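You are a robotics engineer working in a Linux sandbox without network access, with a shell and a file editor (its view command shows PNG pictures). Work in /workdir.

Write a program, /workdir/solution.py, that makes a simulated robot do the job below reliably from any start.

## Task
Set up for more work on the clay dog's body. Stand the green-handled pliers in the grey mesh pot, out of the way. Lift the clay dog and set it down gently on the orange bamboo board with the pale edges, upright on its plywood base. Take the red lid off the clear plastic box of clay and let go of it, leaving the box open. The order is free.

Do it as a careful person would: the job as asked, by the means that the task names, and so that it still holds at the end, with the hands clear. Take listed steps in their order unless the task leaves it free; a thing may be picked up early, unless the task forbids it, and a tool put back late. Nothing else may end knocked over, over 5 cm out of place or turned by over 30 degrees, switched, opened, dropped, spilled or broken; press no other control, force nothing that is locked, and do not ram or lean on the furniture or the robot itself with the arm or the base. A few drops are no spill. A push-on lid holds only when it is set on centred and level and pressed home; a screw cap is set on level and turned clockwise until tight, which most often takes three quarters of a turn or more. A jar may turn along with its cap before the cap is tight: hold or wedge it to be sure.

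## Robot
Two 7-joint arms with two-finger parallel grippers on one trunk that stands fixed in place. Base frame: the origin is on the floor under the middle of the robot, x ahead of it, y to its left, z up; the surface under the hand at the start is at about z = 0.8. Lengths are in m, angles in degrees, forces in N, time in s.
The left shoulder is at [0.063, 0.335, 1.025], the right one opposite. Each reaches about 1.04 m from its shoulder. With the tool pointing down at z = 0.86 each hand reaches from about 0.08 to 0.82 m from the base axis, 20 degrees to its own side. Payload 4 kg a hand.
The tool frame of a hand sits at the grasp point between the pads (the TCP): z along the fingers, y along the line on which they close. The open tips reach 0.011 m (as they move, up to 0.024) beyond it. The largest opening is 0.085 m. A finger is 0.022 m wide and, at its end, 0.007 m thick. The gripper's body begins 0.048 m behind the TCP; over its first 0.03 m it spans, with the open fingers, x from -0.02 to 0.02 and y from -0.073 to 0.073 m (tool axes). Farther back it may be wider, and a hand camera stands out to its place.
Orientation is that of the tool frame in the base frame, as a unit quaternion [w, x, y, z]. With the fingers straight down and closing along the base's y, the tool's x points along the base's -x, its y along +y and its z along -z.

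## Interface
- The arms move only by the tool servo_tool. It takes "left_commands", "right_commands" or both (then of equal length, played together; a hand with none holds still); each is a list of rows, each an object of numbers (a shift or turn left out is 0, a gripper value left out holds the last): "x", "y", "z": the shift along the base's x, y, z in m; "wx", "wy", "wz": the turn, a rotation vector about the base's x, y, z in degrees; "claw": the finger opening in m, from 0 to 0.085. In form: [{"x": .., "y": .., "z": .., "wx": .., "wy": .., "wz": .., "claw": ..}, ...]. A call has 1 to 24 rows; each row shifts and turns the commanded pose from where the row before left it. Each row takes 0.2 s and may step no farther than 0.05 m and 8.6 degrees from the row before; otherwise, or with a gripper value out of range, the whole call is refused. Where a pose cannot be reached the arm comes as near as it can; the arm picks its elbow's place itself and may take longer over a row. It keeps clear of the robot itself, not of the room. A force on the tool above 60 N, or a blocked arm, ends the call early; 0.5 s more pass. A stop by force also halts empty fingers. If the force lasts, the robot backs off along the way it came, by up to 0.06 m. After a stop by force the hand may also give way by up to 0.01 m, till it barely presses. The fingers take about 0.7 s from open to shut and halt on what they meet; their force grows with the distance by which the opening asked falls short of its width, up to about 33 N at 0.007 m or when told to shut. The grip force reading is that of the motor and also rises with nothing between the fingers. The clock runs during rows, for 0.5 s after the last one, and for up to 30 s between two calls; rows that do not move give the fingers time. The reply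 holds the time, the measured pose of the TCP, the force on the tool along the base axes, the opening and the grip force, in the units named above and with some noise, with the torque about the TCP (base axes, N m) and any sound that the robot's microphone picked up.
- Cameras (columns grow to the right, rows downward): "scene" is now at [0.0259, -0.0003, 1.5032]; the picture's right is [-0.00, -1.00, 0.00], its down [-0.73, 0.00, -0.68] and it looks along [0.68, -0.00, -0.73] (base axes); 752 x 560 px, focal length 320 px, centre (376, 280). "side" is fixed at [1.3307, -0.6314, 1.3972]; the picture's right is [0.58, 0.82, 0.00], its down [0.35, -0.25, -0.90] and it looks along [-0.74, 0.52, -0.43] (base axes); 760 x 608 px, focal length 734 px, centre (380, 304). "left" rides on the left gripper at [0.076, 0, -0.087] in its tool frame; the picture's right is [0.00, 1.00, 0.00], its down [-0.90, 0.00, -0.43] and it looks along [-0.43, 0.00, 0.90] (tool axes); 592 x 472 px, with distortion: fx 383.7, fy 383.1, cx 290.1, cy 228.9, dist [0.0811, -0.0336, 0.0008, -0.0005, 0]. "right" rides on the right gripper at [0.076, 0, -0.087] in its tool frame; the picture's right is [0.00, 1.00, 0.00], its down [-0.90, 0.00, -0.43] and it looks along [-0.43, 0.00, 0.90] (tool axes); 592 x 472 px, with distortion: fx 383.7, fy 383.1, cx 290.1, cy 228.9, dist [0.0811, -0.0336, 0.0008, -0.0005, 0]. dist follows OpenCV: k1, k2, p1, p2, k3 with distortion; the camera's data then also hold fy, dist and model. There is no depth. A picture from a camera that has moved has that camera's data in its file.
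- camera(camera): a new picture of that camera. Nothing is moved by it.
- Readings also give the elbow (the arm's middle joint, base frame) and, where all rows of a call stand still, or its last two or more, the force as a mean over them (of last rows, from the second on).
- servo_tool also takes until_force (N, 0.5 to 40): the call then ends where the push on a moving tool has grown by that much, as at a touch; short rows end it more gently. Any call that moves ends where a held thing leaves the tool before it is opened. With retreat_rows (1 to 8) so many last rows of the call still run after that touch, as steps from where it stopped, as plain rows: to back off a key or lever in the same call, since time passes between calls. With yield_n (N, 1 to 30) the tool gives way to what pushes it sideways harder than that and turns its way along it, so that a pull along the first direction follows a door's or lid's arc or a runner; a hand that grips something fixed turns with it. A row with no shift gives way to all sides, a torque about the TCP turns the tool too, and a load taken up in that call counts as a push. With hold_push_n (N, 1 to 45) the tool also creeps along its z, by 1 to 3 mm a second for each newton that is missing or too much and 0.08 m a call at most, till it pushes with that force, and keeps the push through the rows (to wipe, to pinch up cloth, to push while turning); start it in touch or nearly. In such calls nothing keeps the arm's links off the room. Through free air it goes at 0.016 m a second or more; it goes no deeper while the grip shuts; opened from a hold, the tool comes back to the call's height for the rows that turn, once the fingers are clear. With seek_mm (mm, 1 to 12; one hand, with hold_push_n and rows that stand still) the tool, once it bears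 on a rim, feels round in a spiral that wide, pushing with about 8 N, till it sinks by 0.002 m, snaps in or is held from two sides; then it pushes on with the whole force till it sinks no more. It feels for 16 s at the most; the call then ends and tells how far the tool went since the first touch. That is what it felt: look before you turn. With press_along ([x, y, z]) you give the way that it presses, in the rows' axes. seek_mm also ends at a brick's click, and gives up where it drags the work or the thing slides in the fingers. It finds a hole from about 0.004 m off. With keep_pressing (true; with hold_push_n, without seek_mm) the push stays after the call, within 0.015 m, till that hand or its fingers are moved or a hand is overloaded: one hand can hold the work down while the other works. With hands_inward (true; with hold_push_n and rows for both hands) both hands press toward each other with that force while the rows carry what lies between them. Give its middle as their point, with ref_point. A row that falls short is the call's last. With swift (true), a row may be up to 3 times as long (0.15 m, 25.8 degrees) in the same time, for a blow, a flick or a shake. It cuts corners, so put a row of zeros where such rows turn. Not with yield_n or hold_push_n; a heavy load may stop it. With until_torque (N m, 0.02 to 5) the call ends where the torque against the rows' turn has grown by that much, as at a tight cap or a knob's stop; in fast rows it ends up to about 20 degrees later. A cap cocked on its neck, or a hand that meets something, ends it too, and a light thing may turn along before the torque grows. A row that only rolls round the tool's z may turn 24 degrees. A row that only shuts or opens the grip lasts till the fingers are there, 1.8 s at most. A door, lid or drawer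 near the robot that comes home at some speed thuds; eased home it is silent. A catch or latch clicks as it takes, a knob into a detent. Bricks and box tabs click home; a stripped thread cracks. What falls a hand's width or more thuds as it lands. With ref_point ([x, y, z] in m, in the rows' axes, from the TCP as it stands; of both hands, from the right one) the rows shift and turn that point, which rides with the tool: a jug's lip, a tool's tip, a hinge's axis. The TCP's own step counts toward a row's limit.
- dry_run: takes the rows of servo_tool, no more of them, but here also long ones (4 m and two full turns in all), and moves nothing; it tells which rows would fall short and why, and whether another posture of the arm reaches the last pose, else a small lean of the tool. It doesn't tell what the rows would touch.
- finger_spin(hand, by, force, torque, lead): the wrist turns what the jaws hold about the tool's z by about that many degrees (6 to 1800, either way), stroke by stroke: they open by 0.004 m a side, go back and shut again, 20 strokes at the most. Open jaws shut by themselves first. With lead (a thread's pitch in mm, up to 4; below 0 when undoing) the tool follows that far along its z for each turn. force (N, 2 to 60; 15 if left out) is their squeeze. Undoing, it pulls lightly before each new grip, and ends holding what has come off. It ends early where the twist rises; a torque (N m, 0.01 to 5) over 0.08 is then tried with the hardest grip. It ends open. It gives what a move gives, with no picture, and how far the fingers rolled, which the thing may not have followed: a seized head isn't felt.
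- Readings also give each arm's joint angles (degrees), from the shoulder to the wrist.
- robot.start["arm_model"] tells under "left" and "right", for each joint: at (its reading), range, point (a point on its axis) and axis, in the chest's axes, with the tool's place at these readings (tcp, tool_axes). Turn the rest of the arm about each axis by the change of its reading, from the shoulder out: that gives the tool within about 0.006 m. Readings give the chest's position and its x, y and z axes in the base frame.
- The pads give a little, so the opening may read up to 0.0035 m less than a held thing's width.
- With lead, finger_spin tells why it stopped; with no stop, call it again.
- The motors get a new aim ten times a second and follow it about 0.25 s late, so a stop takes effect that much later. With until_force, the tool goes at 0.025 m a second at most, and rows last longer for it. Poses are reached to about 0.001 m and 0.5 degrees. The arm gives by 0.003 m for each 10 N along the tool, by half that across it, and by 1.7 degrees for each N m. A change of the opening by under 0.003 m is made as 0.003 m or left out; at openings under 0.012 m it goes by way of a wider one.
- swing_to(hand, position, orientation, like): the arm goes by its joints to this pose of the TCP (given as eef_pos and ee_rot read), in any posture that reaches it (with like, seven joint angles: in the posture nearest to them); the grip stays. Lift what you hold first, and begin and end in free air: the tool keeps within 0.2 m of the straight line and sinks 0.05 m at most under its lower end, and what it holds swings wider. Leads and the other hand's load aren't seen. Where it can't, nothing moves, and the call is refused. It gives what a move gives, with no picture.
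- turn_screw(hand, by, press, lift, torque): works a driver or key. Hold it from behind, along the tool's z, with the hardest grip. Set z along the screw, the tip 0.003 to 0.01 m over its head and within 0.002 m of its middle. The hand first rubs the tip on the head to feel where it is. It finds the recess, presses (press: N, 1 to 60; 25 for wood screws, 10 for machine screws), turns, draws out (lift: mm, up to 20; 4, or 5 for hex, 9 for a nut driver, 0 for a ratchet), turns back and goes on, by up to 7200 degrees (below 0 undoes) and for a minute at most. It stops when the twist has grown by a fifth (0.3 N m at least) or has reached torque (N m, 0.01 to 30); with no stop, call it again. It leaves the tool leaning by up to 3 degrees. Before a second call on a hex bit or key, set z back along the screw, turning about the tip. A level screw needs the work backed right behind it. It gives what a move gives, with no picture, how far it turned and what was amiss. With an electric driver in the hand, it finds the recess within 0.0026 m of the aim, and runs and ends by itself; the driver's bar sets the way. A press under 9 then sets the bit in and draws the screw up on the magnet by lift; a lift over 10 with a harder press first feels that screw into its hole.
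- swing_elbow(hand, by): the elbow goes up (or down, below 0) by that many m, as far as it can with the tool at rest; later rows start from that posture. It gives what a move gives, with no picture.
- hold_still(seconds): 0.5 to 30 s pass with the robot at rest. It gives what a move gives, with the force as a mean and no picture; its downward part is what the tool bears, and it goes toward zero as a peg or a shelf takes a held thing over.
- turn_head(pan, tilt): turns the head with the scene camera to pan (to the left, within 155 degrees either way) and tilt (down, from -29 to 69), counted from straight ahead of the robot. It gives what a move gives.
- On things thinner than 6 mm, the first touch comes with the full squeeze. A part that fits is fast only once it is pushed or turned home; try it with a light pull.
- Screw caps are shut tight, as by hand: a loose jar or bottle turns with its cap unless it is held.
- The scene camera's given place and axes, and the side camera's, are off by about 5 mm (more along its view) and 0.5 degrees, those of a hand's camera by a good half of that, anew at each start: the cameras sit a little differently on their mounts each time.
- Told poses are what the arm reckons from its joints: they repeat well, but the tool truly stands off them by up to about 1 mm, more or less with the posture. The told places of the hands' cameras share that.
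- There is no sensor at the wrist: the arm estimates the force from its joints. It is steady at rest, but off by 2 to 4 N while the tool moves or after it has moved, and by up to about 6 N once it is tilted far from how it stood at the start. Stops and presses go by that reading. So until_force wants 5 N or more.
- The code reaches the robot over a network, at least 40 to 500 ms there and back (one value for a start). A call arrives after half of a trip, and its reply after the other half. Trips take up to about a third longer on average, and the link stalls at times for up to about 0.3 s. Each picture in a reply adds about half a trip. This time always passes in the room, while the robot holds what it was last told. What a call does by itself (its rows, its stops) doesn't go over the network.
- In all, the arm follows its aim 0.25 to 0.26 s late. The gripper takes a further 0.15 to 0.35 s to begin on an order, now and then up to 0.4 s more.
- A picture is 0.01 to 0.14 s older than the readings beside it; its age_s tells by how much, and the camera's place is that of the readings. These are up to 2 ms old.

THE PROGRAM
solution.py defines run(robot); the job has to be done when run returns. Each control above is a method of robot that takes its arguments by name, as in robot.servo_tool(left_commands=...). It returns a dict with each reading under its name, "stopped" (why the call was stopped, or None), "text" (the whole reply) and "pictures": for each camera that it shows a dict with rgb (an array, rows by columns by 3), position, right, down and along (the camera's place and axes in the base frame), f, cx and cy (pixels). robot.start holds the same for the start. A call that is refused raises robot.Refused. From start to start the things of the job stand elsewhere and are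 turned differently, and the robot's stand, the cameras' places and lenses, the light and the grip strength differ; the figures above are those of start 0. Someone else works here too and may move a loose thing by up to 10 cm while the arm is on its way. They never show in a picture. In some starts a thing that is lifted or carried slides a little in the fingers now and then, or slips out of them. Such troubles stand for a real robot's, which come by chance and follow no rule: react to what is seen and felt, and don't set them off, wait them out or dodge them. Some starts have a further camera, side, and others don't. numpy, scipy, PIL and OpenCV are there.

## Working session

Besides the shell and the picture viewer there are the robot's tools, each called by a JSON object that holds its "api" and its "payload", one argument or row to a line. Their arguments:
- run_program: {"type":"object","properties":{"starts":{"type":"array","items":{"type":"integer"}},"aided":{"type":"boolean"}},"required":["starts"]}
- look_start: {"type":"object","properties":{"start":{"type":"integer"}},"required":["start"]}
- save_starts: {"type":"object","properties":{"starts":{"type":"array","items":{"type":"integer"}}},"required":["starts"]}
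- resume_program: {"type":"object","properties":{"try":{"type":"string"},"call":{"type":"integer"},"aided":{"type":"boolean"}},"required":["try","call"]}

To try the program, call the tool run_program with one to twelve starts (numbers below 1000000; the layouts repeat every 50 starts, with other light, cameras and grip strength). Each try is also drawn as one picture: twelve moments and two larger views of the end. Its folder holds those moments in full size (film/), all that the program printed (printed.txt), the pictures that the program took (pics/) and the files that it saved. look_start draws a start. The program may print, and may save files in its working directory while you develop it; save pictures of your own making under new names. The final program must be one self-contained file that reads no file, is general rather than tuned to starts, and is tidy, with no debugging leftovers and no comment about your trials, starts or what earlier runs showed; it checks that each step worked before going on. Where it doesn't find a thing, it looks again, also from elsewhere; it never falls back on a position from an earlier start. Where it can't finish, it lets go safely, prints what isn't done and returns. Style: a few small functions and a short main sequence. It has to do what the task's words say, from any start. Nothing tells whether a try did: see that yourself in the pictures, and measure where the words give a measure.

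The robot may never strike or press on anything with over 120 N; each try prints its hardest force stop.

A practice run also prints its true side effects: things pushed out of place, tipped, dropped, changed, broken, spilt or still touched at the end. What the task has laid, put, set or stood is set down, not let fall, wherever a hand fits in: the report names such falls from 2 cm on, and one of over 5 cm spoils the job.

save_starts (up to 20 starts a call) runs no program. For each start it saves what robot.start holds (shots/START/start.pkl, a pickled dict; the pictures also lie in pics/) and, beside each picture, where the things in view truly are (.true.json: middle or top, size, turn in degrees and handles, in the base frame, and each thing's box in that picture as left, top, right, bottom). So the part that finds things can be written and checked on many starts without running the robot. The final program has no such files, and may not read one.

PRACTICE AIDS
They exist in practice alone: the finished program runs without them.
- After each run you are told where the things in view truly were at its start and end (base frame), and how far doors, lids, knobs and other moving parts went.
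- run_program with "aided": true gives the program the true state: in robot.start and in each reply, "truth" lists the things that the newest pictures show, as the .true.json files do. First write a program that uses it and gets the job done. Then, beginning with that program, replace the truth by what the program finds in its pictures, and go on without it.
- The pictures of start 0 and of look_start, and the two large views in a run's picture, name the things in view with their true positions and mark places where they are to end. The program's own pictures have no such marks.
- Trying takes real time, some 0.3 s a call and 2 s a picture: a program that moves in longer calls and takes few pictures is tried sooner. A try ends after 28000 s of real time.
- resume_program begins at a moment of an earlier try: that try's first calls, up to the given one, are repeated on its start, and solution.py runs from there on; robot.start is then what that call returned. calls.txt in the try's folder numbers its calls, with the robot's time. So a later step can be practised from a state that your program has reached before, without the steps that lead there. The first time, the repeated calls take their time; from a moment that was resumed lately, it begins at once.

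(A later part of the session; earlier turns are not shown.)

```bash
cd /workdir && cat act.py
```

```text
# ---------------------------------------------------------------- the hands

class Unfinished(Exception):
    pass


FINGERS_DOWN = np.diag([1.0, -1.0, -1.0])
OPEN, TIP, WRIST, STRETCH = 0.085, 0.024, 0.309, 0.72
REST_JOINTS, FLIPPED_JOINTS = [0, -12, 15, 80, 0, 87, 8], [70, 50, -26, 113, -82, -93, 9]
ELBOW_OUT_JOINTS = [44, 18, -23, 109, -40, -36, -52]


def heading(azimuth):
    return turn('z', azimuth)[:, 0]


def azimuth_of(v):
    return np.degrees(np.arctan2(v[1], v[0]))


def leaning(azimuth, lean, roll=0):
    """Orientation of a hand whose camera stands out toward the azimuth and whose fingers lean that way."""
    return turn('ZXY', azimuth, roll, -lean) @ FINGERS_DOWN


def tilted(down):
    """Orientation of a hand, tilted the shortest way so that this direction in tool axes points down."""
    return FINGERS_DOWN @ Rotation.align_vectors([UP], [down])[0].as_matrix()


class Hand:
    def __init__(self, robot, side, readings):
        self.robot, self.side, self.readings = robot, side, readings
        self.sign = 1 if side == 'left' else -1
        self.shoulder = np.array([0.063, 0.335 * self.sign, 1.025])
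        self.shift, self.shift_score, self.gripped_at = np.zeros(3), 0, None

    def call(self, control, **arguments):
        reply = getattr(self.robot, control)(**arguments)
        self.readings.update(reply)
        return reply

    @property
    def position(self):
        return np.array(self.readings[self.side + '_eef_pos'])

    @property
    def rotation(self):
        return Rotation.from_quat(np.roll(self.readings[self.side + '_ee_rot'], -1)).as_matrix()

    @property
    def width(self):
        return self.readings[self.side + '_gripper_width']

    @property
    def joints(self):
        return np.array(self.readings[self.side + '_joint angles'])

    @property
    def holds(self):
        return self.gripped_at is not None and self.width > 0.007

    def bearing(self, position):
        return azimuth_of(position[:2] - self.shoulder[:2])

    def reaches(self, position, rotation):
        return np.linalg.norm(position - rotation[:, 2] * WRIST - self.shoulder) < STRETCH

    def move(self, position, rotation=None, step=0.04, claw=None, touch=None):
        """Go straight to a pose, turning the way round that the wrist allows. Tells whether it got there."""
        ends = self.rotation, self.rotation if rotation is None else rotation
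        spins = [azimuth_of((r @ tilted(-r[2]).T)[:, 0]) for r in ends]
        spin = wrap(spins[1] - spins[0])
        wound = spin - self.sign * self.joints[6] - wrap(self.bearing(position) - self.bearing(self.position))
        if abs(spin) > 45 and abs(wound) > 180:
            spin -= 360 * np.sign(wound)
        shift, bend = position - self.position, np.degrees(np.arccos(min(ends[0][2] @ ends[1][2], 1)))
        count = int(max(np.linalg.norm(shift) / step, np.hypot(spin, bend * 1.3) / min(7, step * 300))) + 1
        path = [turn('z', spins[0] + spin * t) @ tilted(-ends[0][2] * (1 - t) - ends[1][2] * t)
                for t in np.linspace(0, 1, count + 1)]
        rows = [dict(zip(('x', 'y', 'z', 'wx', 'wy', 'wz'),
                         np.r_[shift / count, Rotation.from_matrix(b @ a.T).as_rotvec(degrees=True)].tolist()),
                     **({} if claw is None else {'claw': claw})) for a, b in zip(path, path[1:])]
        guard = {'until_force': touch} if touch else {}
        stopped = any(self.call('servo_tool', **{self.side + '_commands': rows[i:i + 24]}, **guard)['stopped']
                      for i in range(0, count, 24))
        return not stopped and np.linalg.norm(position - self.position) < 0.015

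    def nudge(self, shift, **options):
        return self.move(self.position + shift, **options)

    def rise(self, height):
        """Go up to this height, and toward the shoulder as far as the arm's reach asks."""
        if height > self.position[2]:
            inward = np.r_[self.position[:2], height] - np.outer(np.arange(0, 0.2, 0.01), heading(self.bearing(self.position)))
            self.move(next((position for position in inward if self.reaches(position, self.rotation)), inward[-1]))

    def lower(self, height):
        """Go down until the fingers or their load rest on something, to this height at the lowest."""
        for _ in range(4):
            before = self.position[2]
            if self.nudge(UP * (height - before), step=0.004, touch=5.5) or before - self.position[2] < 0.003:
                break

    def swing(self, position, rotation, joints):
        if self.position[2] < 1.07:
            raise Unfinished('the %s hand cannot get clear' % self.side)
        try:
            self.call('swing_to', hand=self.side, position=position.tolist(), like=joints,
                      orientation=np.roll(Rotation.from_matrix(rotation).as_quat(), 1).tolist())
        except self.robot.Refused:
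            self.move(position, rotation)

    def grip(self, thinnest, thickest):
        """Shut the fingers. Tells whether what lies between them is as thick as expected."""
        self.gripped_at = self.position, self.rotation
        self.call('servo_tool', **{self.side + '_commands': [{'claw': 0}]})
        return thinnest < self.width < thickest

    def let_go(self, opening, back):
        """Open the fingers and draw them back along their length."""
        self.gripped_at = None
        self.call('servo_tool', **{self.side + '_commands': [{'claw': opening}]})
        self.nudge(-self.rotation[:, 2] * back, step=0.015)

    def put_back(self):
        """Set what the hand still holds down where it was taken."""
        if self.holds:
            position, rotation = self.gripped_at
            self.move(np.r_[position[:2], max(position[2], self.position[2])], rotation, step=0.02)
            self.lower(position[2] - 0.005)
            self.let_go(min(self.width + 0.012, OPEN), 0.048)

    def look(self):
        """A picture of the hand's camera; its place is corrected from the clearest sight of the fingertips so far."""
        self.call('hold_still', seconds=0.5)
        picture = dict(self.call('camera', camera=self.side)['pictures'][self.side])
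        picture['position'] = np.array(picture['position'], float)
        if self.width > OPEN - 0.001 and self.shift_score < 0.42:
            shift, score = camera_shift(picture, self.position, self.rotation)
            if score > max(self.shift_score, 0.3):
                self.shift, self.shift_score = shift, score
        picture['position'] += self.rotation @ self.shift
        return picture

    def aim(self, target, distance, azimuth=None, lean=30):
        """Point the camera at a target from above, leaning as far as the arm's reach asks."""
        for lean in range(lean, 80, 5):
            rotation = leaning(self.bearing(target) if azimuth is None else azimuth, lean)
            position = target - rotation @ ([0.076, 0, -0.087] + np.array([-0.43, 0, 0.9]) * distance)
            if self.reaches(position, rotation):
                break
        self.rise(min(position[2], 1.1) - 0.002)
        self.move(position, rotation, claw=OPEN)

    def park(self):
        """Go up and aside, into the arm's resting posture."""
        position, rotation = np.array([0.37, 0.47 * self.sign, 1.27]), leaning(15 * self.sign, 25)
        flipped = self.joints[5] < 20
        self.rise(1.22 if flipped else 1.12)
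        if not flipped and np.linalg.norm(position - self.position) > 0.01:
            self.move(position, rotation, claw=OPEN)
        if np.abs(self.joints - REST_JOINTS).max() > 35:
            self.swing(position, rotation, REST_JOINTS)


# ---------------------------------------------------------------- finding things

VIEWPOINTS = np.array([(0.5, 0.3), (0.8, 0.15), (0.5, 0.0), (0.5, -0.3), (0.65, 0.45), (0.7, -0.2), (0.55, -0.55)])
LEFT_SIDE, FAR_SIDE, MIDDLE, RIGHT_SIDE = VIEWPOINTS[:4]


def sure(found, least):
    pose, score = found
    return pose if score > least else None


def pot_in(picture, near, reach):
    return sure(locate(cue_of(picture, grey), POT, near, reach, [BENCH], [0]), 0.33)


def see_pot(hand, near, reach):
    return pot_in(hand.look(), near, reach)


def see_board(hand, near, reach):
    return sure(locate(cue_of(hand.look(), pale), BOARD, near, reach, [BOARD_TOP], range(-90, 90, 4)), 0.25)


def see_lid(hand, near, reach, model=LID, heights=(LID_ON, LID_OFF)):
    return sure(locate(cue_of(hand.look(), red), model, near, reach, heights, range(-90, 90, 6)), 0.45)


def resting(cue, model, near, reach, board, height=0):
    """Locate a thing that rests on the bench, on the board or, beside the board, on the turntable."""
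    fits = [locate(cue, model, near, reach, [level + height]) for level in (BENCH, TURNTABLE, BOARD_TOP)]
    return max(fits, key=lambda fit: fit[1] - 0.3 * (within(board, fit[0][:3]) != (fit is fits[-1])))


def see_pliers(board, hand, near, reach):
    """The pose of lying pliers, with the angle by which they are open as a fifth number."""
    cue, best = cue_of(hand.look(), green), (None, 0)
    for opening in range(0, WIDE_OPEN + 1, 4):
        model = np.c_[hinged(PLIERS, 1, opening), PLIERS[:, 3]]
        pose, score = resting(cue, model, near, reach, board, 0.0055)
        best = (np.r_[pose, opening], score) if score > best[1] else best
        if score > 0.7:
            break
    return sure(best, 0.45)


def see_dog(board, hand, near, reach):
    first = hand.look()
    clear = first['position'][2] - 1.03
    hand.nudge(hand.rotation[:, 1] * clear * 0.1)
    return sure(resting(solid_of(first, hand.look(), clear * 0.6), DOG, near, reach, board), 0.5)


def find(hand, see, name, near, height=BENCH, distance=0.38):
    """A thing's pose from a close look, searching from one viewpoint after another."""
    for spot in [near[:2], *sorted(VIEWPOINTS, key=lambda v: abs(np.linalg.norm(v - near[:2]) - 0.2))[:4]]:
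        hand.aim(np.r_[spot, height], distance + 0.12)
        pose = see(hand, spot, 0.35)
        if pose is not None:
            hand.aim(np.r_[pose[:2], max(height, pose[2])], distance)
            pose = see(hand, pose, 0.12)
        if pose is not None:
            return pose
    raise Unfinished('the %s cannot be seen' % name)


def same(pose, other, distance, angle=10):
    return other is not None and np.linalg.norm(pose[:2] - other[:2]) < distance and abs(wrap(pose[3] - other[3])) < angle


def within(board, points):
    """Which of the points lie over the board."""
    return (np.abs((points - board[:3]) @ turn('z', board[3]))[..., :2] < [0.175, 0.1175]).all(-1)


# ---------------------------------------------------------------- the pliers

NOSE, WIDE_OPEN = np.array([0.067, 0, 0]), 32
PINCH = np.array([0, 0, TIP - 0.012])


def handle_spot(side):
    return np.array([-0.085, side * 0.022, 0])


def pliers_grasp(pliers, side, skew, lean, roll):
    half = np.r_[pliers[:3], pliers[3] + pliers[4] * (side < 0)]
    rotation = leaning(half[3] + 180 + skew, lean, roll)
    return place(half, [handle_spot(side)])[0] - rotation @ PINCH, rotation


def plan_pliers(hand, pliers, board):
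    """The handle and the least lean of the hand that reach it. The hand may roll far only past the board's edge."""
    options = []
    for side, skew, lean, roll in product((-1, 1), (0, -20, 20), range(-36, 13, 4), range(-26, 27, 2)):
        position, rotation = pliers_grasp(pliers, side, skew, lean, roll)
        low_finger = position + rotation @ PINCH + rotation[:, 1] * np.copysign(0.004, -rotation[2, 1])
        free = pliers[2] > BOARD_TOP and not within(board, low_finger + np.outer([-0.013, 0.013], rotation[:, 0])).any()
        wound = abs(wrap(azimuth_of(rotation[:, 0]) - hand.bearing(position)))
        if abs(roll) <= (26 if free else 10) and wound < 163 and hand.reaches(position + UP * 0.03, rotation):
            options.append((abs(roll) * (0.5 if free else 2) + abs(lean) + abs(skew) - 10 * free, side, skew, lean, roll))
    if not options:
        raise Unfinished('the pliers lie out of reach')
    return min(options)[1:]


def take_pliers(hand, pliers, board):
    """Pick the pliers up by one handle. Gives that handle's side and the pliers' axes in the tool frame."""
    side, skew, *_ = plan = plan_pliers(hand, pliers, board)
    position, rotation = pliers_grasp(pliers, *plan)
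    hand.move(position + UP * 0.15 - heading(hand.bearing(position)) * 0.09, rotation)
    hand.move(position - rotation[:, 2] * 0.06, rotation, claw=0.021)
    for gap, tolerance in ((0.03, 0.015), (0, 0.008), (None, 0.008)):
        seen = see_pliers(board, hand, pliers, 0.03)
        if not same(pliers, seen, tolerance):
            return None
        if gap is not None:
            pliers = seen
            position, rotation = pliers_grasp(pliers, *plan)
            if not hand.move(position - rotation[:, 2] * gap, rotation, step=0.01 if gap else 0.003, touch=5):
                hand.nudge(-rotation[:, 2] * 0.0007)
    if hand.grip(0.007, 0.017):
        hand.nudge(UP * 0.025, step=0.01)
        return (side, rotation.T @ turn('z', pliers[3] + pliers[4] * (side < 0) + skew)) if hand.holds else None


def fit_pliers(picture, side, anchor, position, rotation, spread):
    """Where an anchor point on the pliers is and how they are turned, near a guess; spread is in the guess's axes."""
    cue = cue_of(picture, green)

    def posed(changes):
        turned = Rotation.from_rotvec(changes[..., 3:6], degrees=True).as_matrix()
        return position + changes[..., :3] @ rotation.T, rotation @ turned

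    def score(changes):
        places, turns = posed(changes)
        points = hinged(HANDLES, side, np.clip(changes[:, 6] + WIDE_OPEN / 2, 0, WIDE_OPEN)) - anchor
        points = places[:, None] + points @ turns.transpose(0, 2, 1)
        fit = sum(weight * cue(points + axes(picture)[0] * offset).mean(1)
                  for offset, weight in ((-0.009, -0.4), (-0.002, 0.5), (0.002, 0.5), (0.009, -0.4)))
        return fit - 0.015 * ((changes[:, :6] / spread) ** 2).sum(1)
    scatter = np.r_[spread, WIDE_OPEN / 2]
    change, quality = climb(score, np.random.default_rng(0).normal(size=(20000, 7)) * scatter, scatter / 4)
    return *posed(change), quality


def stands_in(pot, picture):
    spread = [0.004, 0.02, 0.02, 90, 25, 25]
    nose, rotation, quality = fit_pliers(picture, 1, NOSE, pot[:3] + UP * 0.006, turn('y', 90), spread)
    return quality > 0.5 and np.linalg.norm(nose - pot[:3]) < 0.05 and rotation[2, 0] < -0.7


def hang_pliers(hand, side, held, pivot, target, step):
    """Bring the pivot to the target, nose down, so that the jaws clear the pot's rim whether they are shut or open."""
    rotation = tilted(held @ heading(side * WIDE_OPEN / 2))
    rotation = turn('z', hand.bearing(target) - 75 - azimuth_of(rotation[:, 2])) @ rotation
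    hand.move(target - rotation @ pivot, rotation, step=step)


def insert_pliers(hand, watcher, side, held, pot):
    """Lower the pliers into the pot in stages, while the other hand watches; a miss starts them again from the top."""
    heights, stage, pinch, spot = BENCH + np.array([0.225, 0.195, 0.172, 0.125]), 0, PINCH, handle_spot(side)
    hand.nudge(UP * 0.08 - heading(hand.bearing(hand.position)) * 0.1)
    for _ in range(16):
        if stage == 0:
            watcher.aim(pot[:3] + UP * 0.18, 0.4, azimuth=70, lean=65)
        hang_pliers(hand, side, held, pinch - held @ spot, np.r_[pot[:2], heights[stage]], 0.01 if stage else 0.03)
        if not hand.holds:
            return pot
        if hand.readings[hand.side + '_elbow'][2] < 1.0:
            hand.call('swing_elbow', hand=hand.side, by=0.12)
        picture = watcher.look()
        seen = pot_in(picture, pot, 0.15)
        if stage < 2:
            at, rotation, quality = fit_pliers(picture, side, spot, hand.position + hand.rotation @ pinch,
                                               hand.rotation @ held, [0.006, 0.003, 0.004, 5, 8, 3])
            if quality > 0.5:
                pinch, held = hand.rotation.T @ (at - hand.position), hand.rotation.T @ rotation
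        pivot = hand.rotation @ (pinch - held @ spot)
        aligned = seen is not None and np.linalg.norm((hand.position + pivot - seen[:3])[:2]) < 0.014
        pot, stage = pot if seen is None else seen, stage + 1 if aligned else 0
        if stage == len(heights):
            hand.lower(BENCH + 0.055 - pivot[2])
            if hand.position[2] + pivot[2] < BENCH + 0.088:
                hand.nudge(UP * 0.001)
                return pot
            stage = 0
        if stage == 0:
            hand.rise(heights[0] - pivot[2] - 0.005)
    raise Unfinished('the pliers do not go into the pot')


def stow_pliers(left, right):
    pot = find(left, see_pot, 'pot', LEFT_SIDE)
    board, pliers = find(left, see_board, 'board', FAR_SIDE, BOARD_TOP), FAR_SIDE
    for _ in range(8):
        pliers = find(left, partial(see_pliers, board), 'pliers', pliers)
        taken = take_pliers(left, pliers, board)
        if taken:
            pot = insert_pliers(left, right, *taken, pot)
        left.let_go(0.024, 0.07)
        if taken:
            left.rise(1.15)
            picture = right.look()
            seen = pot_in(picture, pot, 0.1)
            if seen is not None and stands_in(seen, picture):
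                return
            right.park()
            left.park()
            pliers = (pliers[:2] + pot[:2]) / 2
    raise Unfinished('the pliers do not stay in the fingers')


# ---------------------------------------------------------------- the dog

PLINTH = [(x, y, 0) for x in (-0.108, 0.108) for y in (-0.05, 0.028)]
LIFT, FACING = 0.028, 205


def still_there(hand, dog, part):
    """Whether a stereo look from where the hand is shows this part of the dog in its place."""
    step = hand.rotation @ [0.007, 0, 0.0034]
    hand.nudge(-step, step=0.004)
    first = hand.look()
    hand.nudge(step, step=0.004)
    poses = dog + np.outer([-0.006, 0, 0.006], np.r_[heading(dog[3] + 90), 0])
    return max(solid_of(first, hand.look(), 0.05)(place(poses, part)) @ part[:, 3]) > 0.6


def take_by_chest(hand, dog):
    """Come down round the dog's chest, with the camera toward its tail wherever the wrist turns that far."""
    toward_tail = abs(wrap(dog[3] - hand.bearing(dog))) > 35
    position = place(dog, [(0.012, -0.02, 0.16)])[0]
    hand.move(position + UP * 0.13, leaning(dog[3] + 180, 0) if toward_tail else leaning(dog[3], 25))
    if not hand.move(position, step=0.02, touch=5) and hand.position[2] > position[2] + 0.006:
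        return False
    return still_there(hand, dog, CHEST - [0.06 * toward_tail, 0, 0, 0]) and hand.grip(0.046, 0.06)


def take_by_flank(hand, dog):
    """Take the dog from its right side, by back and belly. With the elbow out, the shoulder bears it far away."""
    position, rotation = place(dog, [(0, -0.017, 0.152)])[0], leaning(dog[3] + 90, 82) @ turn('z', -90)
    beside = position - rotation[:, 2] * 0.07
    hand.swing(beside + UP * 0.24, rotation, ELBOW_OUT_JOINTS)
    hand.move(beside, rotation, step=0.03)
    return (still_there(hand, dog, FLANK) and hand.move(position, rotation, step=0.005, touch=6)
            and still_there(hand, dog, FLANK) and hand.grip(0.054, 0.078))


def carry_dog(hand, dog, route):
    """Lift the held dog, carry it low along the route and set it down: at its end, or where it starts to slip."""
    (position, rotation), width = hand.gripped_at, hand.width
    for pose in [dog, *route]:
        spin = turn('z', pose[3] - dog[3])
        target = pose[:3] + spin @ (position - dog[:3]) + UP * LIFT
        if not hand.move(target, spin @ rotation, step=0.005 if pose is dog else 0.022) or hand.width < width * 0.75:
            break
    if hand.holds:
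        hand.lower(position[2] - dog[2] + BENCH - 0.015)


def stage_dog(hand, dog, stage):
    if take_by_chest(hand, dog):
        carry_dog(hand, dog, [np.r_[stage[:2], dog[2:]], np.r_[stage[:2], dog[2], stage[3]], stage])


def board_dog(hand, dog, board):
    goal = np.r_[place(board, [(-0.026, -0.005, 0)])[0], board[3] + FACING]
    if take_by_flank(hand, dog):
        carry_dog(hand, dog, [np.r_[dog[:2], BOARD_TOP, dog[3]], goal])


def move_dog(left, right):
    """The right hand stands the dog near the turntable, head to the robot; from there the left reaches the board."""
    board = find(left, see_board, 'board', FAR_SIDE, BOARD_TOP)
    left.park()
    stage = np.array([board[0] - 0.388, -0.27, BENCH, board[3] + FACING])
    hand, near = right, np.r_[RIGHT_SIDE, BENCH + 0.17]
    for _ in range(12):
        dog = find(hand, partial(see_dog, board), 'dog', near, near[2], 0.3)
        if dog[2] > BENCH and hand is left:
            seen = see_board(left, board, 0.005)
            board = find(left, see_board, 'board', board, BOARD_TOP) if seen is None else seen
        if dog[2] == BOARD_TOP and within(board, place(dog, PLINTH)).all():
            return
        if hand is (left if dog[2] > BENCH or same(stage, dog, 0.08, 20) else right):
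            board_dog(left, dog, board) if hand is left else stage_dog(right, dog, stage)
            near, arrived = hand.position, hand is right and hand.holds
            hand.let_go(OPEN, 0.11)
            if hand is left:
                hand.park()
            if not arrived:
                continue
        else:
            near = dog[:3] + UP * 0.17
        hand.park()
        hand = right if hand is left else left
    raise Unfinished('the dog does not stay in the fingers')


# ---------------------------------------------------------------- the lid

BEFORE_THE_BOX = np.array([0.38, -0.15, 1.2]), leaning(20, 40)


@contextmanager
def box_held(hand, box):
    """Hold the box by its near end, under the lid, and leave it again by the same way. Tells whether it is held."""
    rotation, trail = leaning(box[3], 70), []

    def spot(back, above):
        trail.append(place(np.r_[box[:2], BENCH, box[3]], [(-back, 0, 0.0185 + above)])[0])
        return trail[-1]
    hand.move(*BEFORE_THE_BOX)
    hand.swing(spot(0.071, 0.27), rotation, FLIPPED_JOINTS)
    try:
        seen = see_lid(hand, box, 0.1, LID, [LID_ON]) if hand.move(spot(0.101, 0.08), rotation) else None
        in_place, box = same(box, seen, 0.02), seen
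        yield (in_place and hand.move(spot(0.101, 0.02), touch=6)
               and same(box, see_lid(hand, box, 0.1, LID_END_ON, [LID_ON]), 0.02)
               and hand.move(spot(0.076, 0.002), touch=6) and hand.move(spot(0.056, 0), touch=6) and hand.grip(0.07, 0.083))
    finally:
        hand.let_go(OPEN, 0)
        for position in trail[::-1]:
            hand.move(position, rotation, step=0.01 if position[2] < LID_ON else 0.04)
        hand.swing(*BEFORE_THE_BOX, REST_JOINTS)


def pinch_lid(hand, lid):
    """Pinch the raised rim of the lid's right side."""
    rim, rotation = place(np.r_[lid[:2], LID_ON, lid[3]], [(-0.035, -0.043, TIP)])[0], leaning(lid[3], -10)
    hand.move(rim + [0.03, 0, 0.14], rotation, claw=0.03)
    hand.move(rim + UP * 0.025, rotation)
    hand.lower(LID_OFF + TIP - 0.02)
    hand.nudge(UP * 0.0008)
    return hand.grip(0.008, 0.017)


def remove_lid(hand, holder, box):
    """Pull the lid off the held box and lay it to the right of it. Tells whether it lies clear of the box."""
    lid, width = box, holder.width
    for _ in range(5):
        lid = find(hand, see_lid, 'lid', lid)
        if np.linalg.norm((lid - box)[:2]) > 0.09:
            return True
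        if pinch_lid(hand, lid):
            hand.move(np.r_[hand.position[:2], LID_ON + TIP + 0.032], step=0.002)
            if holder.width < width - 0.003:
                hand.put_back()
                return False
            if hand.holds:
                hand.nudge(place(box, [(0.015, -0.13, 0)])[0] * [1, 1, 0] - lid[:3] * [1, 1, 0], step=0.03)
            if hand.holds:
                hand.lower(LID_OFF + TIP - 0.02)
        hand.let_go(0.03, 0.025)
        hand.move(np.r_[hand.position[:2], LID_ON + 0.08], leaning(lid[3], 15))
    return False


def open_box(left, right):
    box = MIDDLE
    for _ in range(4):
        box = find(left, see_lid, 'box', box)
        left.park()
        with box_held(right, box) as held:
            done = held and remove_lid(left, right, box)
            left.park()
        right.park()
        if done:
            return
    raise Unfinished('the lid does not come off')


# ---------------------------------------------------------------- the job

def run(robot):
    readings = dict(robot.start)
    hands = Hand(robot, 'left', readings), Hand(robot, 'right', readings)
    for hand in hands:
        hand.park()
    for step, aim in ((stow_pliers, 'pliers in the pot'), (move_dog, 'dog on the board'), (open_box, 'lid off the box')):
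        try:
            step(*hands)
        except (Unfinished, robot.Refused) as reason:
            print('Not done: %s (%s)' % (aim, reason))
        for hand in hands:
            hand.put_back()
            hand.park()
```

```bash
cd /workdir && cat dbg.py; cat mk.sh lg.sh sm.sh
```

```text
# ======== practice logging (not part of the final program)
import pickle as _pk, sys as _sys
_G={}; _T={}; _N=[0]; _H={}
def _log(*a):
    with open('log.txt','a') as f: print(*a,file=f)
def _r(v,n=3): return '['+' '.join(('%.*f'%(n,x)) for x in v)+']'
_NAMES={'pliers':'long-nosed pliers','pot':'tool pot','lid':'lid','board':'bamboo board','dog':'clay dog model'}
def _truth(what):
    t=_T.get(_NAMES[what])
    if t is None: return None
    c=np.array(t['centre']); y=t.get('yaw') or 0
    if what=='pliers': return np.r_[place([*c,y],[[.024,.0105,0]])[0],y]
    if what=='pot': return np.r_[c[:2],c[2]-.049,0]
    if what=='lid': return np.r_[c[:2],c[2]+.009,y]
    if what=='board': return np.r_[c[:2],.866,y+90]
    if what=='dog': return np.r_[c[:2],c[2]-.123,y+90]
_call=Hand.call
def _dcall(self,control,**a):
    _H[self.side]=self
    rep=_call(self,control,**a); _N[0]+=1
    if control=='swing_elbow': _log('elbow',_state(self),_r(self.readings[self.side+'_elbow'],2))
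    t=rep.get('truth') or []
    if isinstance(t,dict): t=t.get('things',[])
    if control=='camera':
        for x in t:
            o=_T.get(x['name'])
            if o and x['name'] in _NAMES.values() and np.linalg.norm(np.subtract(o['centre'],x['centre']))>.012 and not any(h.holds and h.width<.075 for h in _H.values()) and _G.get(x['name'])==_G.get('n'):
                _log('  MOVED #%d'%_N[0],x['name'],o['centre'],o.get('yaw'),'->',x['centre'],x.get('yaw'))
            _T[x['name']]=x; _G[x['name']]=_G.get('n') if not any(h.holds and h.width<.075 for h in _H.values()) else -1
    return rep
Hand.call=_dcall
def _state(h):
    l=h.readings; s=h.side
    st=(l.get('stopped') or ''); st='TOUCH' if 'changed' in st else st[:90]
    return '#%d t%.0f %s %s F%s w%.4f q%s %s'%(_N[0],l['clock'],s[0].upper(),_r(h.position),_r(l[s+'_ft_force'],0)+(' M'+_r(l[s+'_moment'],2) if h.holds and h.width>.04 else ''),h.width,_r(l[s+'_joint angles'],0),st)
def _who():
    f=_sys._getframe(2)
    while f.f_code.co_name in ('nudge','_dmove','lower','rise'): f=f.f_back
    return f.f_code.co_name
_move=Hand.move
def _dmove(self,position,rotation=None,**k):
    R=self.rotation if rotation is None else rotation
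    ok=_move(self,position,rotation,**k); e=np.linalg.norm(self.position-position)*1000; a=np.degrees(Rotation.from_matrix(R@self.rotation.T).magnitude())
    _log(_who(),_state(self),'ERR %.0f %.0f'%(e,a) if not self.readings.get('stopped') and (e>4 or a>2) else ''); return ok
Hand.move=_dmove
_grip=Hand.grip
def _dgrip(self,*a): r=_grip(self,*a); _G['n']=_N[0]; _log(_who(),'GRIP',r,_state(self)); return r
Hand.grip=_dgrip
_swing=Hand.swing
def _dswing(self,*a): _swing(self,*a); _log(_who(),'swing',_state(self))
Hand.swing=_dswing
_solid=solid_of
def solid_of(a,b,n):
    f=_solid(a,b,n)
    if n>.061: return f
    def g(p): r=f(p); _log('   THERE %.2f'%max(r@(CHEST if r.shape[1]==len(CHEST) else FLANK)[:,3])); return r
    return g
_look=Hand.look
def _dlook(self):
    P=_look(self); _pk.dump((P,dict(_T),{k:v for k,v in self.readings.items() if k not in('pictures','truth','arm_model')},self.side),open('%03d_%s.pkl'%(_N[0],_who()),'wb')); return P
Hand.look=_dlook
_locate=locate; _resting=resting
def locate(cue,model,*a,**k):
    p,s=_locate(cue,model,*a,**k)
    return (p,s) if model.shape in (DOG.shape,PLIERS.shape) else _seen(model,p,s)
def resting(cue,model,*a): return _seen(model,*_resting(cue,model,*a))
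def _seen(model,p,s):
    what=[n for n,m in (('pliers',PLIERS),('pot',POT),('lid',LID),('lid',LID_END_ON),('board',BOARD),('dog',DOG)) if m.shape==model.shape][0]
    t=_truth(what); sym={'pot':.01,'lid':180,'board':180}.get(what,360)
    _log('  SEE #%d'%_N[0],what,_r(p[:3]),'%.0f'%p[3],'score %.2f'%s,'' if t is None else 'err %s %.1f tilt %s'%(_r((p-t)[:3]*1000,1),(p[3]-t[3]+sym/2)%sym-sym/2,_T[_NAMES[what]].get('tilt'))); return p,s
def _wrap(name,fmt):
    f=globals()[name]
    def g(*a,**k):
        r=f(*a,**k); _log('  ',name,fmt(r,a)); return r
    g.__name__=name; globals()[name]=g
_wrap('plan_pliers',lambda r,a:r)
_wrap('fit_pliers',lambda r,a:'d%s rot%s q%.2f'%(_r(a[4].T@(r[0]-a[3])*1000,1),_r(Rotation.from_matrix(a[4].T@r[1]).as_rotvec(degrees=True),0),r[2]))
#!/bin/bash
cat see.py act.py $@ > solution.py; python3 -c "import solution"
#!/bin/bash
# lg.sh rundir [q]  compact log
if [ "$2" = q ]; then cat $1/log.txt; else sed -E 's/ q\[[^]]*\]//' $1/log.txt; fi | sed -E 's/0\.([0-9]{3})/.\1/g;s/ tilt 0$//;s/  +/ /g'
#!/bin/bash
# sm.sh rundir... : only the notable lines, then a one-line digest
for d in "$@"; do echo "== $d $(cat $d/printed.txt | head -3)"; ./lg.sh $d | awk '
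/GRIP True/ {g=g" "substr($1,1,9)":"$NF; next}
/THERE/ {t=t" "$2; next}
/fit_pl/ {q=q" "$NF; next}
/plan_/ {p=p $2 $3 $4 $5; next}
/SEE/ { s=$0; sub(/.*score /,"",s); split(s,a," "); if(!($3 in lo)||a[1]+0<lo[$3]) lo[$3]=a[1]+0; e=$0; if (sub(/.*err \[/,"",e)) {gsub(/\]/," ",e); split(e,b," "); m=sqrt(b[1]^2+b[2]^2+b[3]^2); if ((m>9 || b[4]>5 || b[4]<-5) && !($3=="pliers" && a[1]<.5) && !($3=="lid" && m<12)) print}; next}
/GRIP|ERR [0-9][0-9]|MOVED| the |block/ {print}
END {s=""; for(k in lo) s=s" "k":"lo[k]; print "   ",p,"|"g,"| there"t,"|"q,"|"s}' | cut -c1-260; done
```

```bash
cd /workdir && ls runs | tail -15; ./lg.sh runs/023_start57 q | head -90
```

```text
022_start6
022_start8
022_start9
023_start54
023_start55
023_start57
023_start60
023_start61
023_start62
023_start64
023_start66
023_start67
023_start69
023_start70
023_start72
park #2 t7 L [.370 .471 1.271] F[0 -0 -2] w.0853 q[-11 -12 14 80 -2 87 10] 
park #4 t15 R [.368 -.470 1.271] F[3 2 1] w.0853 q[-10 -12 14 80 -1 87 9] 
aim #5 t17 L [.439 .305 1.183] F[-0 0 -0] w.0853 q[-1 -12 -3 99 -2 63 3] 
 SEE #7 pot [.337 .393 .800] -7 score 0.59 err [-1.8 0.7 0.0] -0.0
aim #8 t21 L [.286 .381 1.065] F[2 -2 -1] w.0853 q[-9 -34 2 132 2 52 -2] 
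 SEE #10 pot [.338 .393 .800] -0 score 0.69 err [-1.2 0.7 0.0] -0.0
aim #11 t24 L [.286 .382 1.098] F[1 -0 -0] w.0853 q[-9 -34 2 126 2 59 -2] 
aim #12 t27 L [.709 .174 1.244] F[-0 -1 -0] w.0853 q[6 28 -16 45 10 73 -4] 
 SEE #14 board [.837 .054 .866] 21 score 0.47 err [-1.0 2.0 0.0] 0.3
aim #15 t31 L [.767 .079 1.125] F[1 -0 0] w.0853 q[13 39 -16 47 12 60 -5] 
 SEE #17 board [.837 .053 .866] 21 score 0.50 err [-1.3 1.3 0.0] 0.4
aim #18 t35 L [.741 .165 1.184] F[-1 -1 1] w.0853 q[8 36 -14 38 10 76 -3] 
 SEE #20 pliers [.737 .082 .871] 239 score 0.67 err [-3.0 -0.5 0.5] -0.2
 SEE #20 pliers [.740 .086 .871] 238 score 0.58 err [-0.0 3.7 0.5] -1.2
 SEE #20 pliers [.797 .209 .860] 70 score 0.43 err [57.8 127.3 -10.5] -169.4
 SEE #20 pliers [.796 .209 .860] 71 score 0.43 err [56.5 126.8 -10.5] -168.3
 SEE #20 pliers [.797 .210 .860] 71 score 0.41 err [56.9 127.9 -10.5] -168.4
 SEE #20 pliers [.795 .206 .805] 70 score 0.45 err [55.1 124.4 -65.5] -168.8
 SEE #20 pliers [.793 .208 .805] 72 score 0.45 err [53.2 125.5 -65.5] -167.3
 SEE #20 pliers [.795 .206 .805] 70 score 0.43 err [55.1 124.2 -65.5] -168.9
 SEE #20 pliers [.739 .080 .871] 209 score 0.37 err [-0.8 -1.6 0.5] -30.2
aim #21 t44 L [.688 .100 1.136] F[0 -1 1] w.0853 q[12 29 -16 60 11 62 -6] 
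 SEE #23 pliers [.738 .083 .871] 239 score 0.87 err [-1.7 0.9 0.5] 0.4
 plan_pliers (-1, 0, 0, -6)
take_pliers #24 t50 L [.674 .189 1.034] F[-0 -0 1] w.0853 q[12 43 0 46 -2 86 -71] 
take_pliers #25 t52 L [.755 .171 .943] F[0 -1 0] w.0207 q[12 62 1 24 -3 89 -71] 
 MOVED #27 long-nosed pliers [.743, .108, .871] -121.0 -> [.793, .027, .871] -75.0
 SEE #27 pliers [.750 .093 .871] 151 score 0.14 err [-59.6 86.0 0.5] -133.6
 SEE #27 pliers [.750 .094 .871] 151 score 0.14 err [-59.7 87.1 0.5] -133.7
 SEE #27 pliers [.775 .097 .805] 96 score 0.44 err [-34.6 90.5 -65.5] 171.4
 SEE #27 pliers [.749 .093 .871] 152 score 0.13 err [-60.1 86.7 0.5] -132.9
 SEE #27 pliers [.749 .092 .871] 152 score 0.13 err [-60.2 85.7 0.5] -132.8
 SEE #27 pliers [.748 .089 .871] 157 score 0.13 err [-61.5 82.7 0.5] -127.9
 SEE #27 pliers [.747 .089 .871] 159 score 0.13 err [-62.0 82.6 0.5] -126.3
 SEE #27 pliers [.753 .097 .871] 147 score 0.13 err [-55.9 90.3 0.5] -138.1
 SEE #27 pliers [.753 .097 .871] 147 score 0.14 err [-56.2 90.4 0.5] -137.7
let_go #29 t62 L [.748 .175 1.012] F[1 -2 -0] w.0235 q[12 66 1 1 -4 107 -72] 
aim #30 t63 L [.691 .188 1.098] F[0 -1 -1] w.0235 q[12 49 2 21 -4 104 -71] 
aim #31 t66 L [.681 .104 1.185] F[0 -0 -0] w.0847 q[16 28 -8 52 6 70 -2] 
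 SEE #33 pliers [.808 .007 .871] 286 score 0.63 err [-1.1 0.2 0.5] 1.4
 SEE #33 pliers [.807 .011 .871] 284 score 0.55 err [-2.2 4.8 0.5] -1.3
 SEE #33 pliers [.821 -.000 .805] 280 score 0.68 err [11.8 -6.8 -65.5] -4.8
 SEE #33 pliers [.785 .142 .871] 82 score 0.35 err [-24.3 135.5 0.5] 157.5
 SEE #33 pliers [.808 .006 .871] 285 score 0.34 err [-1.8 -0.2 0.5] 0.2
 SEE #33 pliers [.807 .006 .871] 285 score 0.34 err [-1.9 -0.3 0.5] 0.3
 SEE #33 pliers [.807 .006 .871] 285 score 0.34 err [-1.9 -0.4 0.5] 0.3
 SEE #33 pliers [.783 .145 .871] 67 score 0.34 err [-25.9 138.5 0.5] 142.1
 SEE #33 pliers [.784 .145 .871] 63 score 0.34 err [-25.7 138.6 0.5] 137.9
aim #34 t76 L [.774 .021 1.071] F[-0 0 0] w.0847 q[21 48 -8 36 6 66 -2] 
 SEE #36 pliers [.808 .006 .871] 285 score 0.91 err [-1.0 -0.2 0.5] 0.4
 plan_pliers (-1, 0, -20, 0)
take_pliers #37 t81 L [.748 .046 1.059] F[0 -2 0] w.0847 q[27 62 8 2 2 99 -31] ERR 102 103
take_pliers #38 t83 L [.747 .048 1.056] F[-1 -2 0] w.0211 q[26 63 8 2 2 100 -32] ERR 131 102
 SEE #40 pliers [.807 .006 .871] 285 score 0.92 err [-2.1 -0.3 0.5] 0.2
take_pliers #42 t90 L [.750 .067 1.002] F[0 -1 -0] w.0211 q[26 55 10 29 -3 81 -68] ERR 96 64
take_pliers #43 t91 L [.750 .067 1.002] F[0 -1 -1] w.0211 q[26 55 10 29 -3 81 -68] 
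 SEE #45 pliers [.806 .007 .871] 285 score 0.93 err [-3.6 0.5 0.5] -0.1
take_pliers #49 t113 L [.757 .090 .892] F[-0 -0 0] w.0211 q[26 69 64 33 -76 91 -99] TOUCH 
take_pliers #50 t114 L [.757 .089 .892] F[-0 -0 -0] w.0211 q[26 69 64 34 -76 91 -99] 
 SEE #52 pliers [.806 .004 .871] 286 score 0.54 err [-3.7 -3.0 1.5] -0.1
 SEE #52 pliers [.800 .005 .871] 280 score 0.52 err [-9.9 -1.6 1.5] -6.3
 SEE #52 pliers [.798 .006 .871] 275 score 0.36 err [-11.4 -1.1 1.5] -11.4
 SEE #52 pliers [.809 .019 .871] 291 score 0.32 err [-0.5 12.6 1.5] 4.5
 SEE #52 pliers [.806 .018 .871] 287 score 0.34 err [-3.2 11.4 1.5] 1.1
 SEE #52 pliers [.809 .020 .871] 291 score 0.34 err [-1.1 13.4 1.5] 4.5
 SEE #52 pliers [.802 .002 .871] 260 score 0.34 err [-7.7 -4.4 1.5] -26.1
 SEE #52 pliers [.810 .020 .871] 292 score 0.33 err [0.1 13.4 1.5] 5.5
 SEE #52 pliers [.802 .002 .871] 252 score 0.33 err [-8.0 -4.6 1.5] -34.4
take_pliers GRIP True #53 t121 L [.757 .089 .893] F[-1 0 -0] w.0112 q[26 69 64 34 -76 91 -99] 
take_pliers #54 t123 L [.758 .089 .917] F[-1 -1 -2] w.0112 q[24 68 64 29 -75 93 -102] 
insert_pliers #55 t124 L [.663 .123 .997] F[-0 -1 -3] w.0112 q[37 53 70 59 -68 95 -87] 
aim #56 t129 R [.277 .125 1.193] F[3 1 2] w.0853 q[22 -11 -38 116 -21 13 15] ERR 75 10
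hang_pliers #58 t137 L [.369 .428 1.105] F[-1 -1 1] w.0112 q[74 -84 62 110 18 68 36] 
 SEE #60 pot [.338 .393 .800] -3 score 0.63 err [-1.4 0.7 0.0] -0.0
 fit_pliers d[4.0 -2.3 -6.1] rot[-1 1 -1] q0.84
hang_pliers #61 t140 L [.365 .432 1.079] F[0 -1 0] w.0112 q[73 -86 64 111 20 68 37] 
 SEE #63 pot [.337 .392 .800] -7 score 0.63 err [-1.8 0.2 0.0] 0.0
 fit_pliers d[4.6 0.7 -1.0] rot[1 1 -0] q0.90
hang_pliers #64 t144 L [.366 .433 1.061] F[-1 -0 -0] w.0112 q[73 -87 66 112 22 68 37] 
 SEE #66 pot [.337 .393 .800] -6 score 0.61 err [-1.8 0.7 0.0] -0.0
hang_pliers #67 t148 L [.367 .433 1.013] F[-1 -1 0] w.0112 q[72 -91 71 115 26 66 40] 
 SEE #69 pot [.337 .417 .800] 0 score 0.50 err [-1.2 0.6 0.0] 0.0
insert_pliers #70 t151 L [.367 .434 1.110] F[-2 -1 -0] w.0112 q[74 -82 62 108 17 70 35] 
aim #71 t155 R [.266 .223 1.182] F[2 1 1] w.0853 q[51 4 -19 111 33 0 -32] 
hang_pliers #72 t157 L [.362 .461 1.114] F[0 -1 0] w.0112 q[70 -82 62 107 18 70 35] 
 SEE #74 pot [.336 .418 .800] 5 score 0.61 err [-1.6 1.8 0.0] 0.0
 fit_pliers d[-2.4 -1.2 -3.3] rot[-1 19 -2] q0.82
aim #75 t160 R [.266 .224 1.182] F[2 0 2] w.0853 q[58 4 -11 111 33 0 -32] 
hang_pliers #76 t162 L [.356 .465 1.119] F[1 -1 -0] w.0112 q[70 -66 62 102 18 78 27] 
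 SEE #78 pot [.336 .418 .800] -1 score 0.59 err [-1.9 2.2 0.0] 0.0
```

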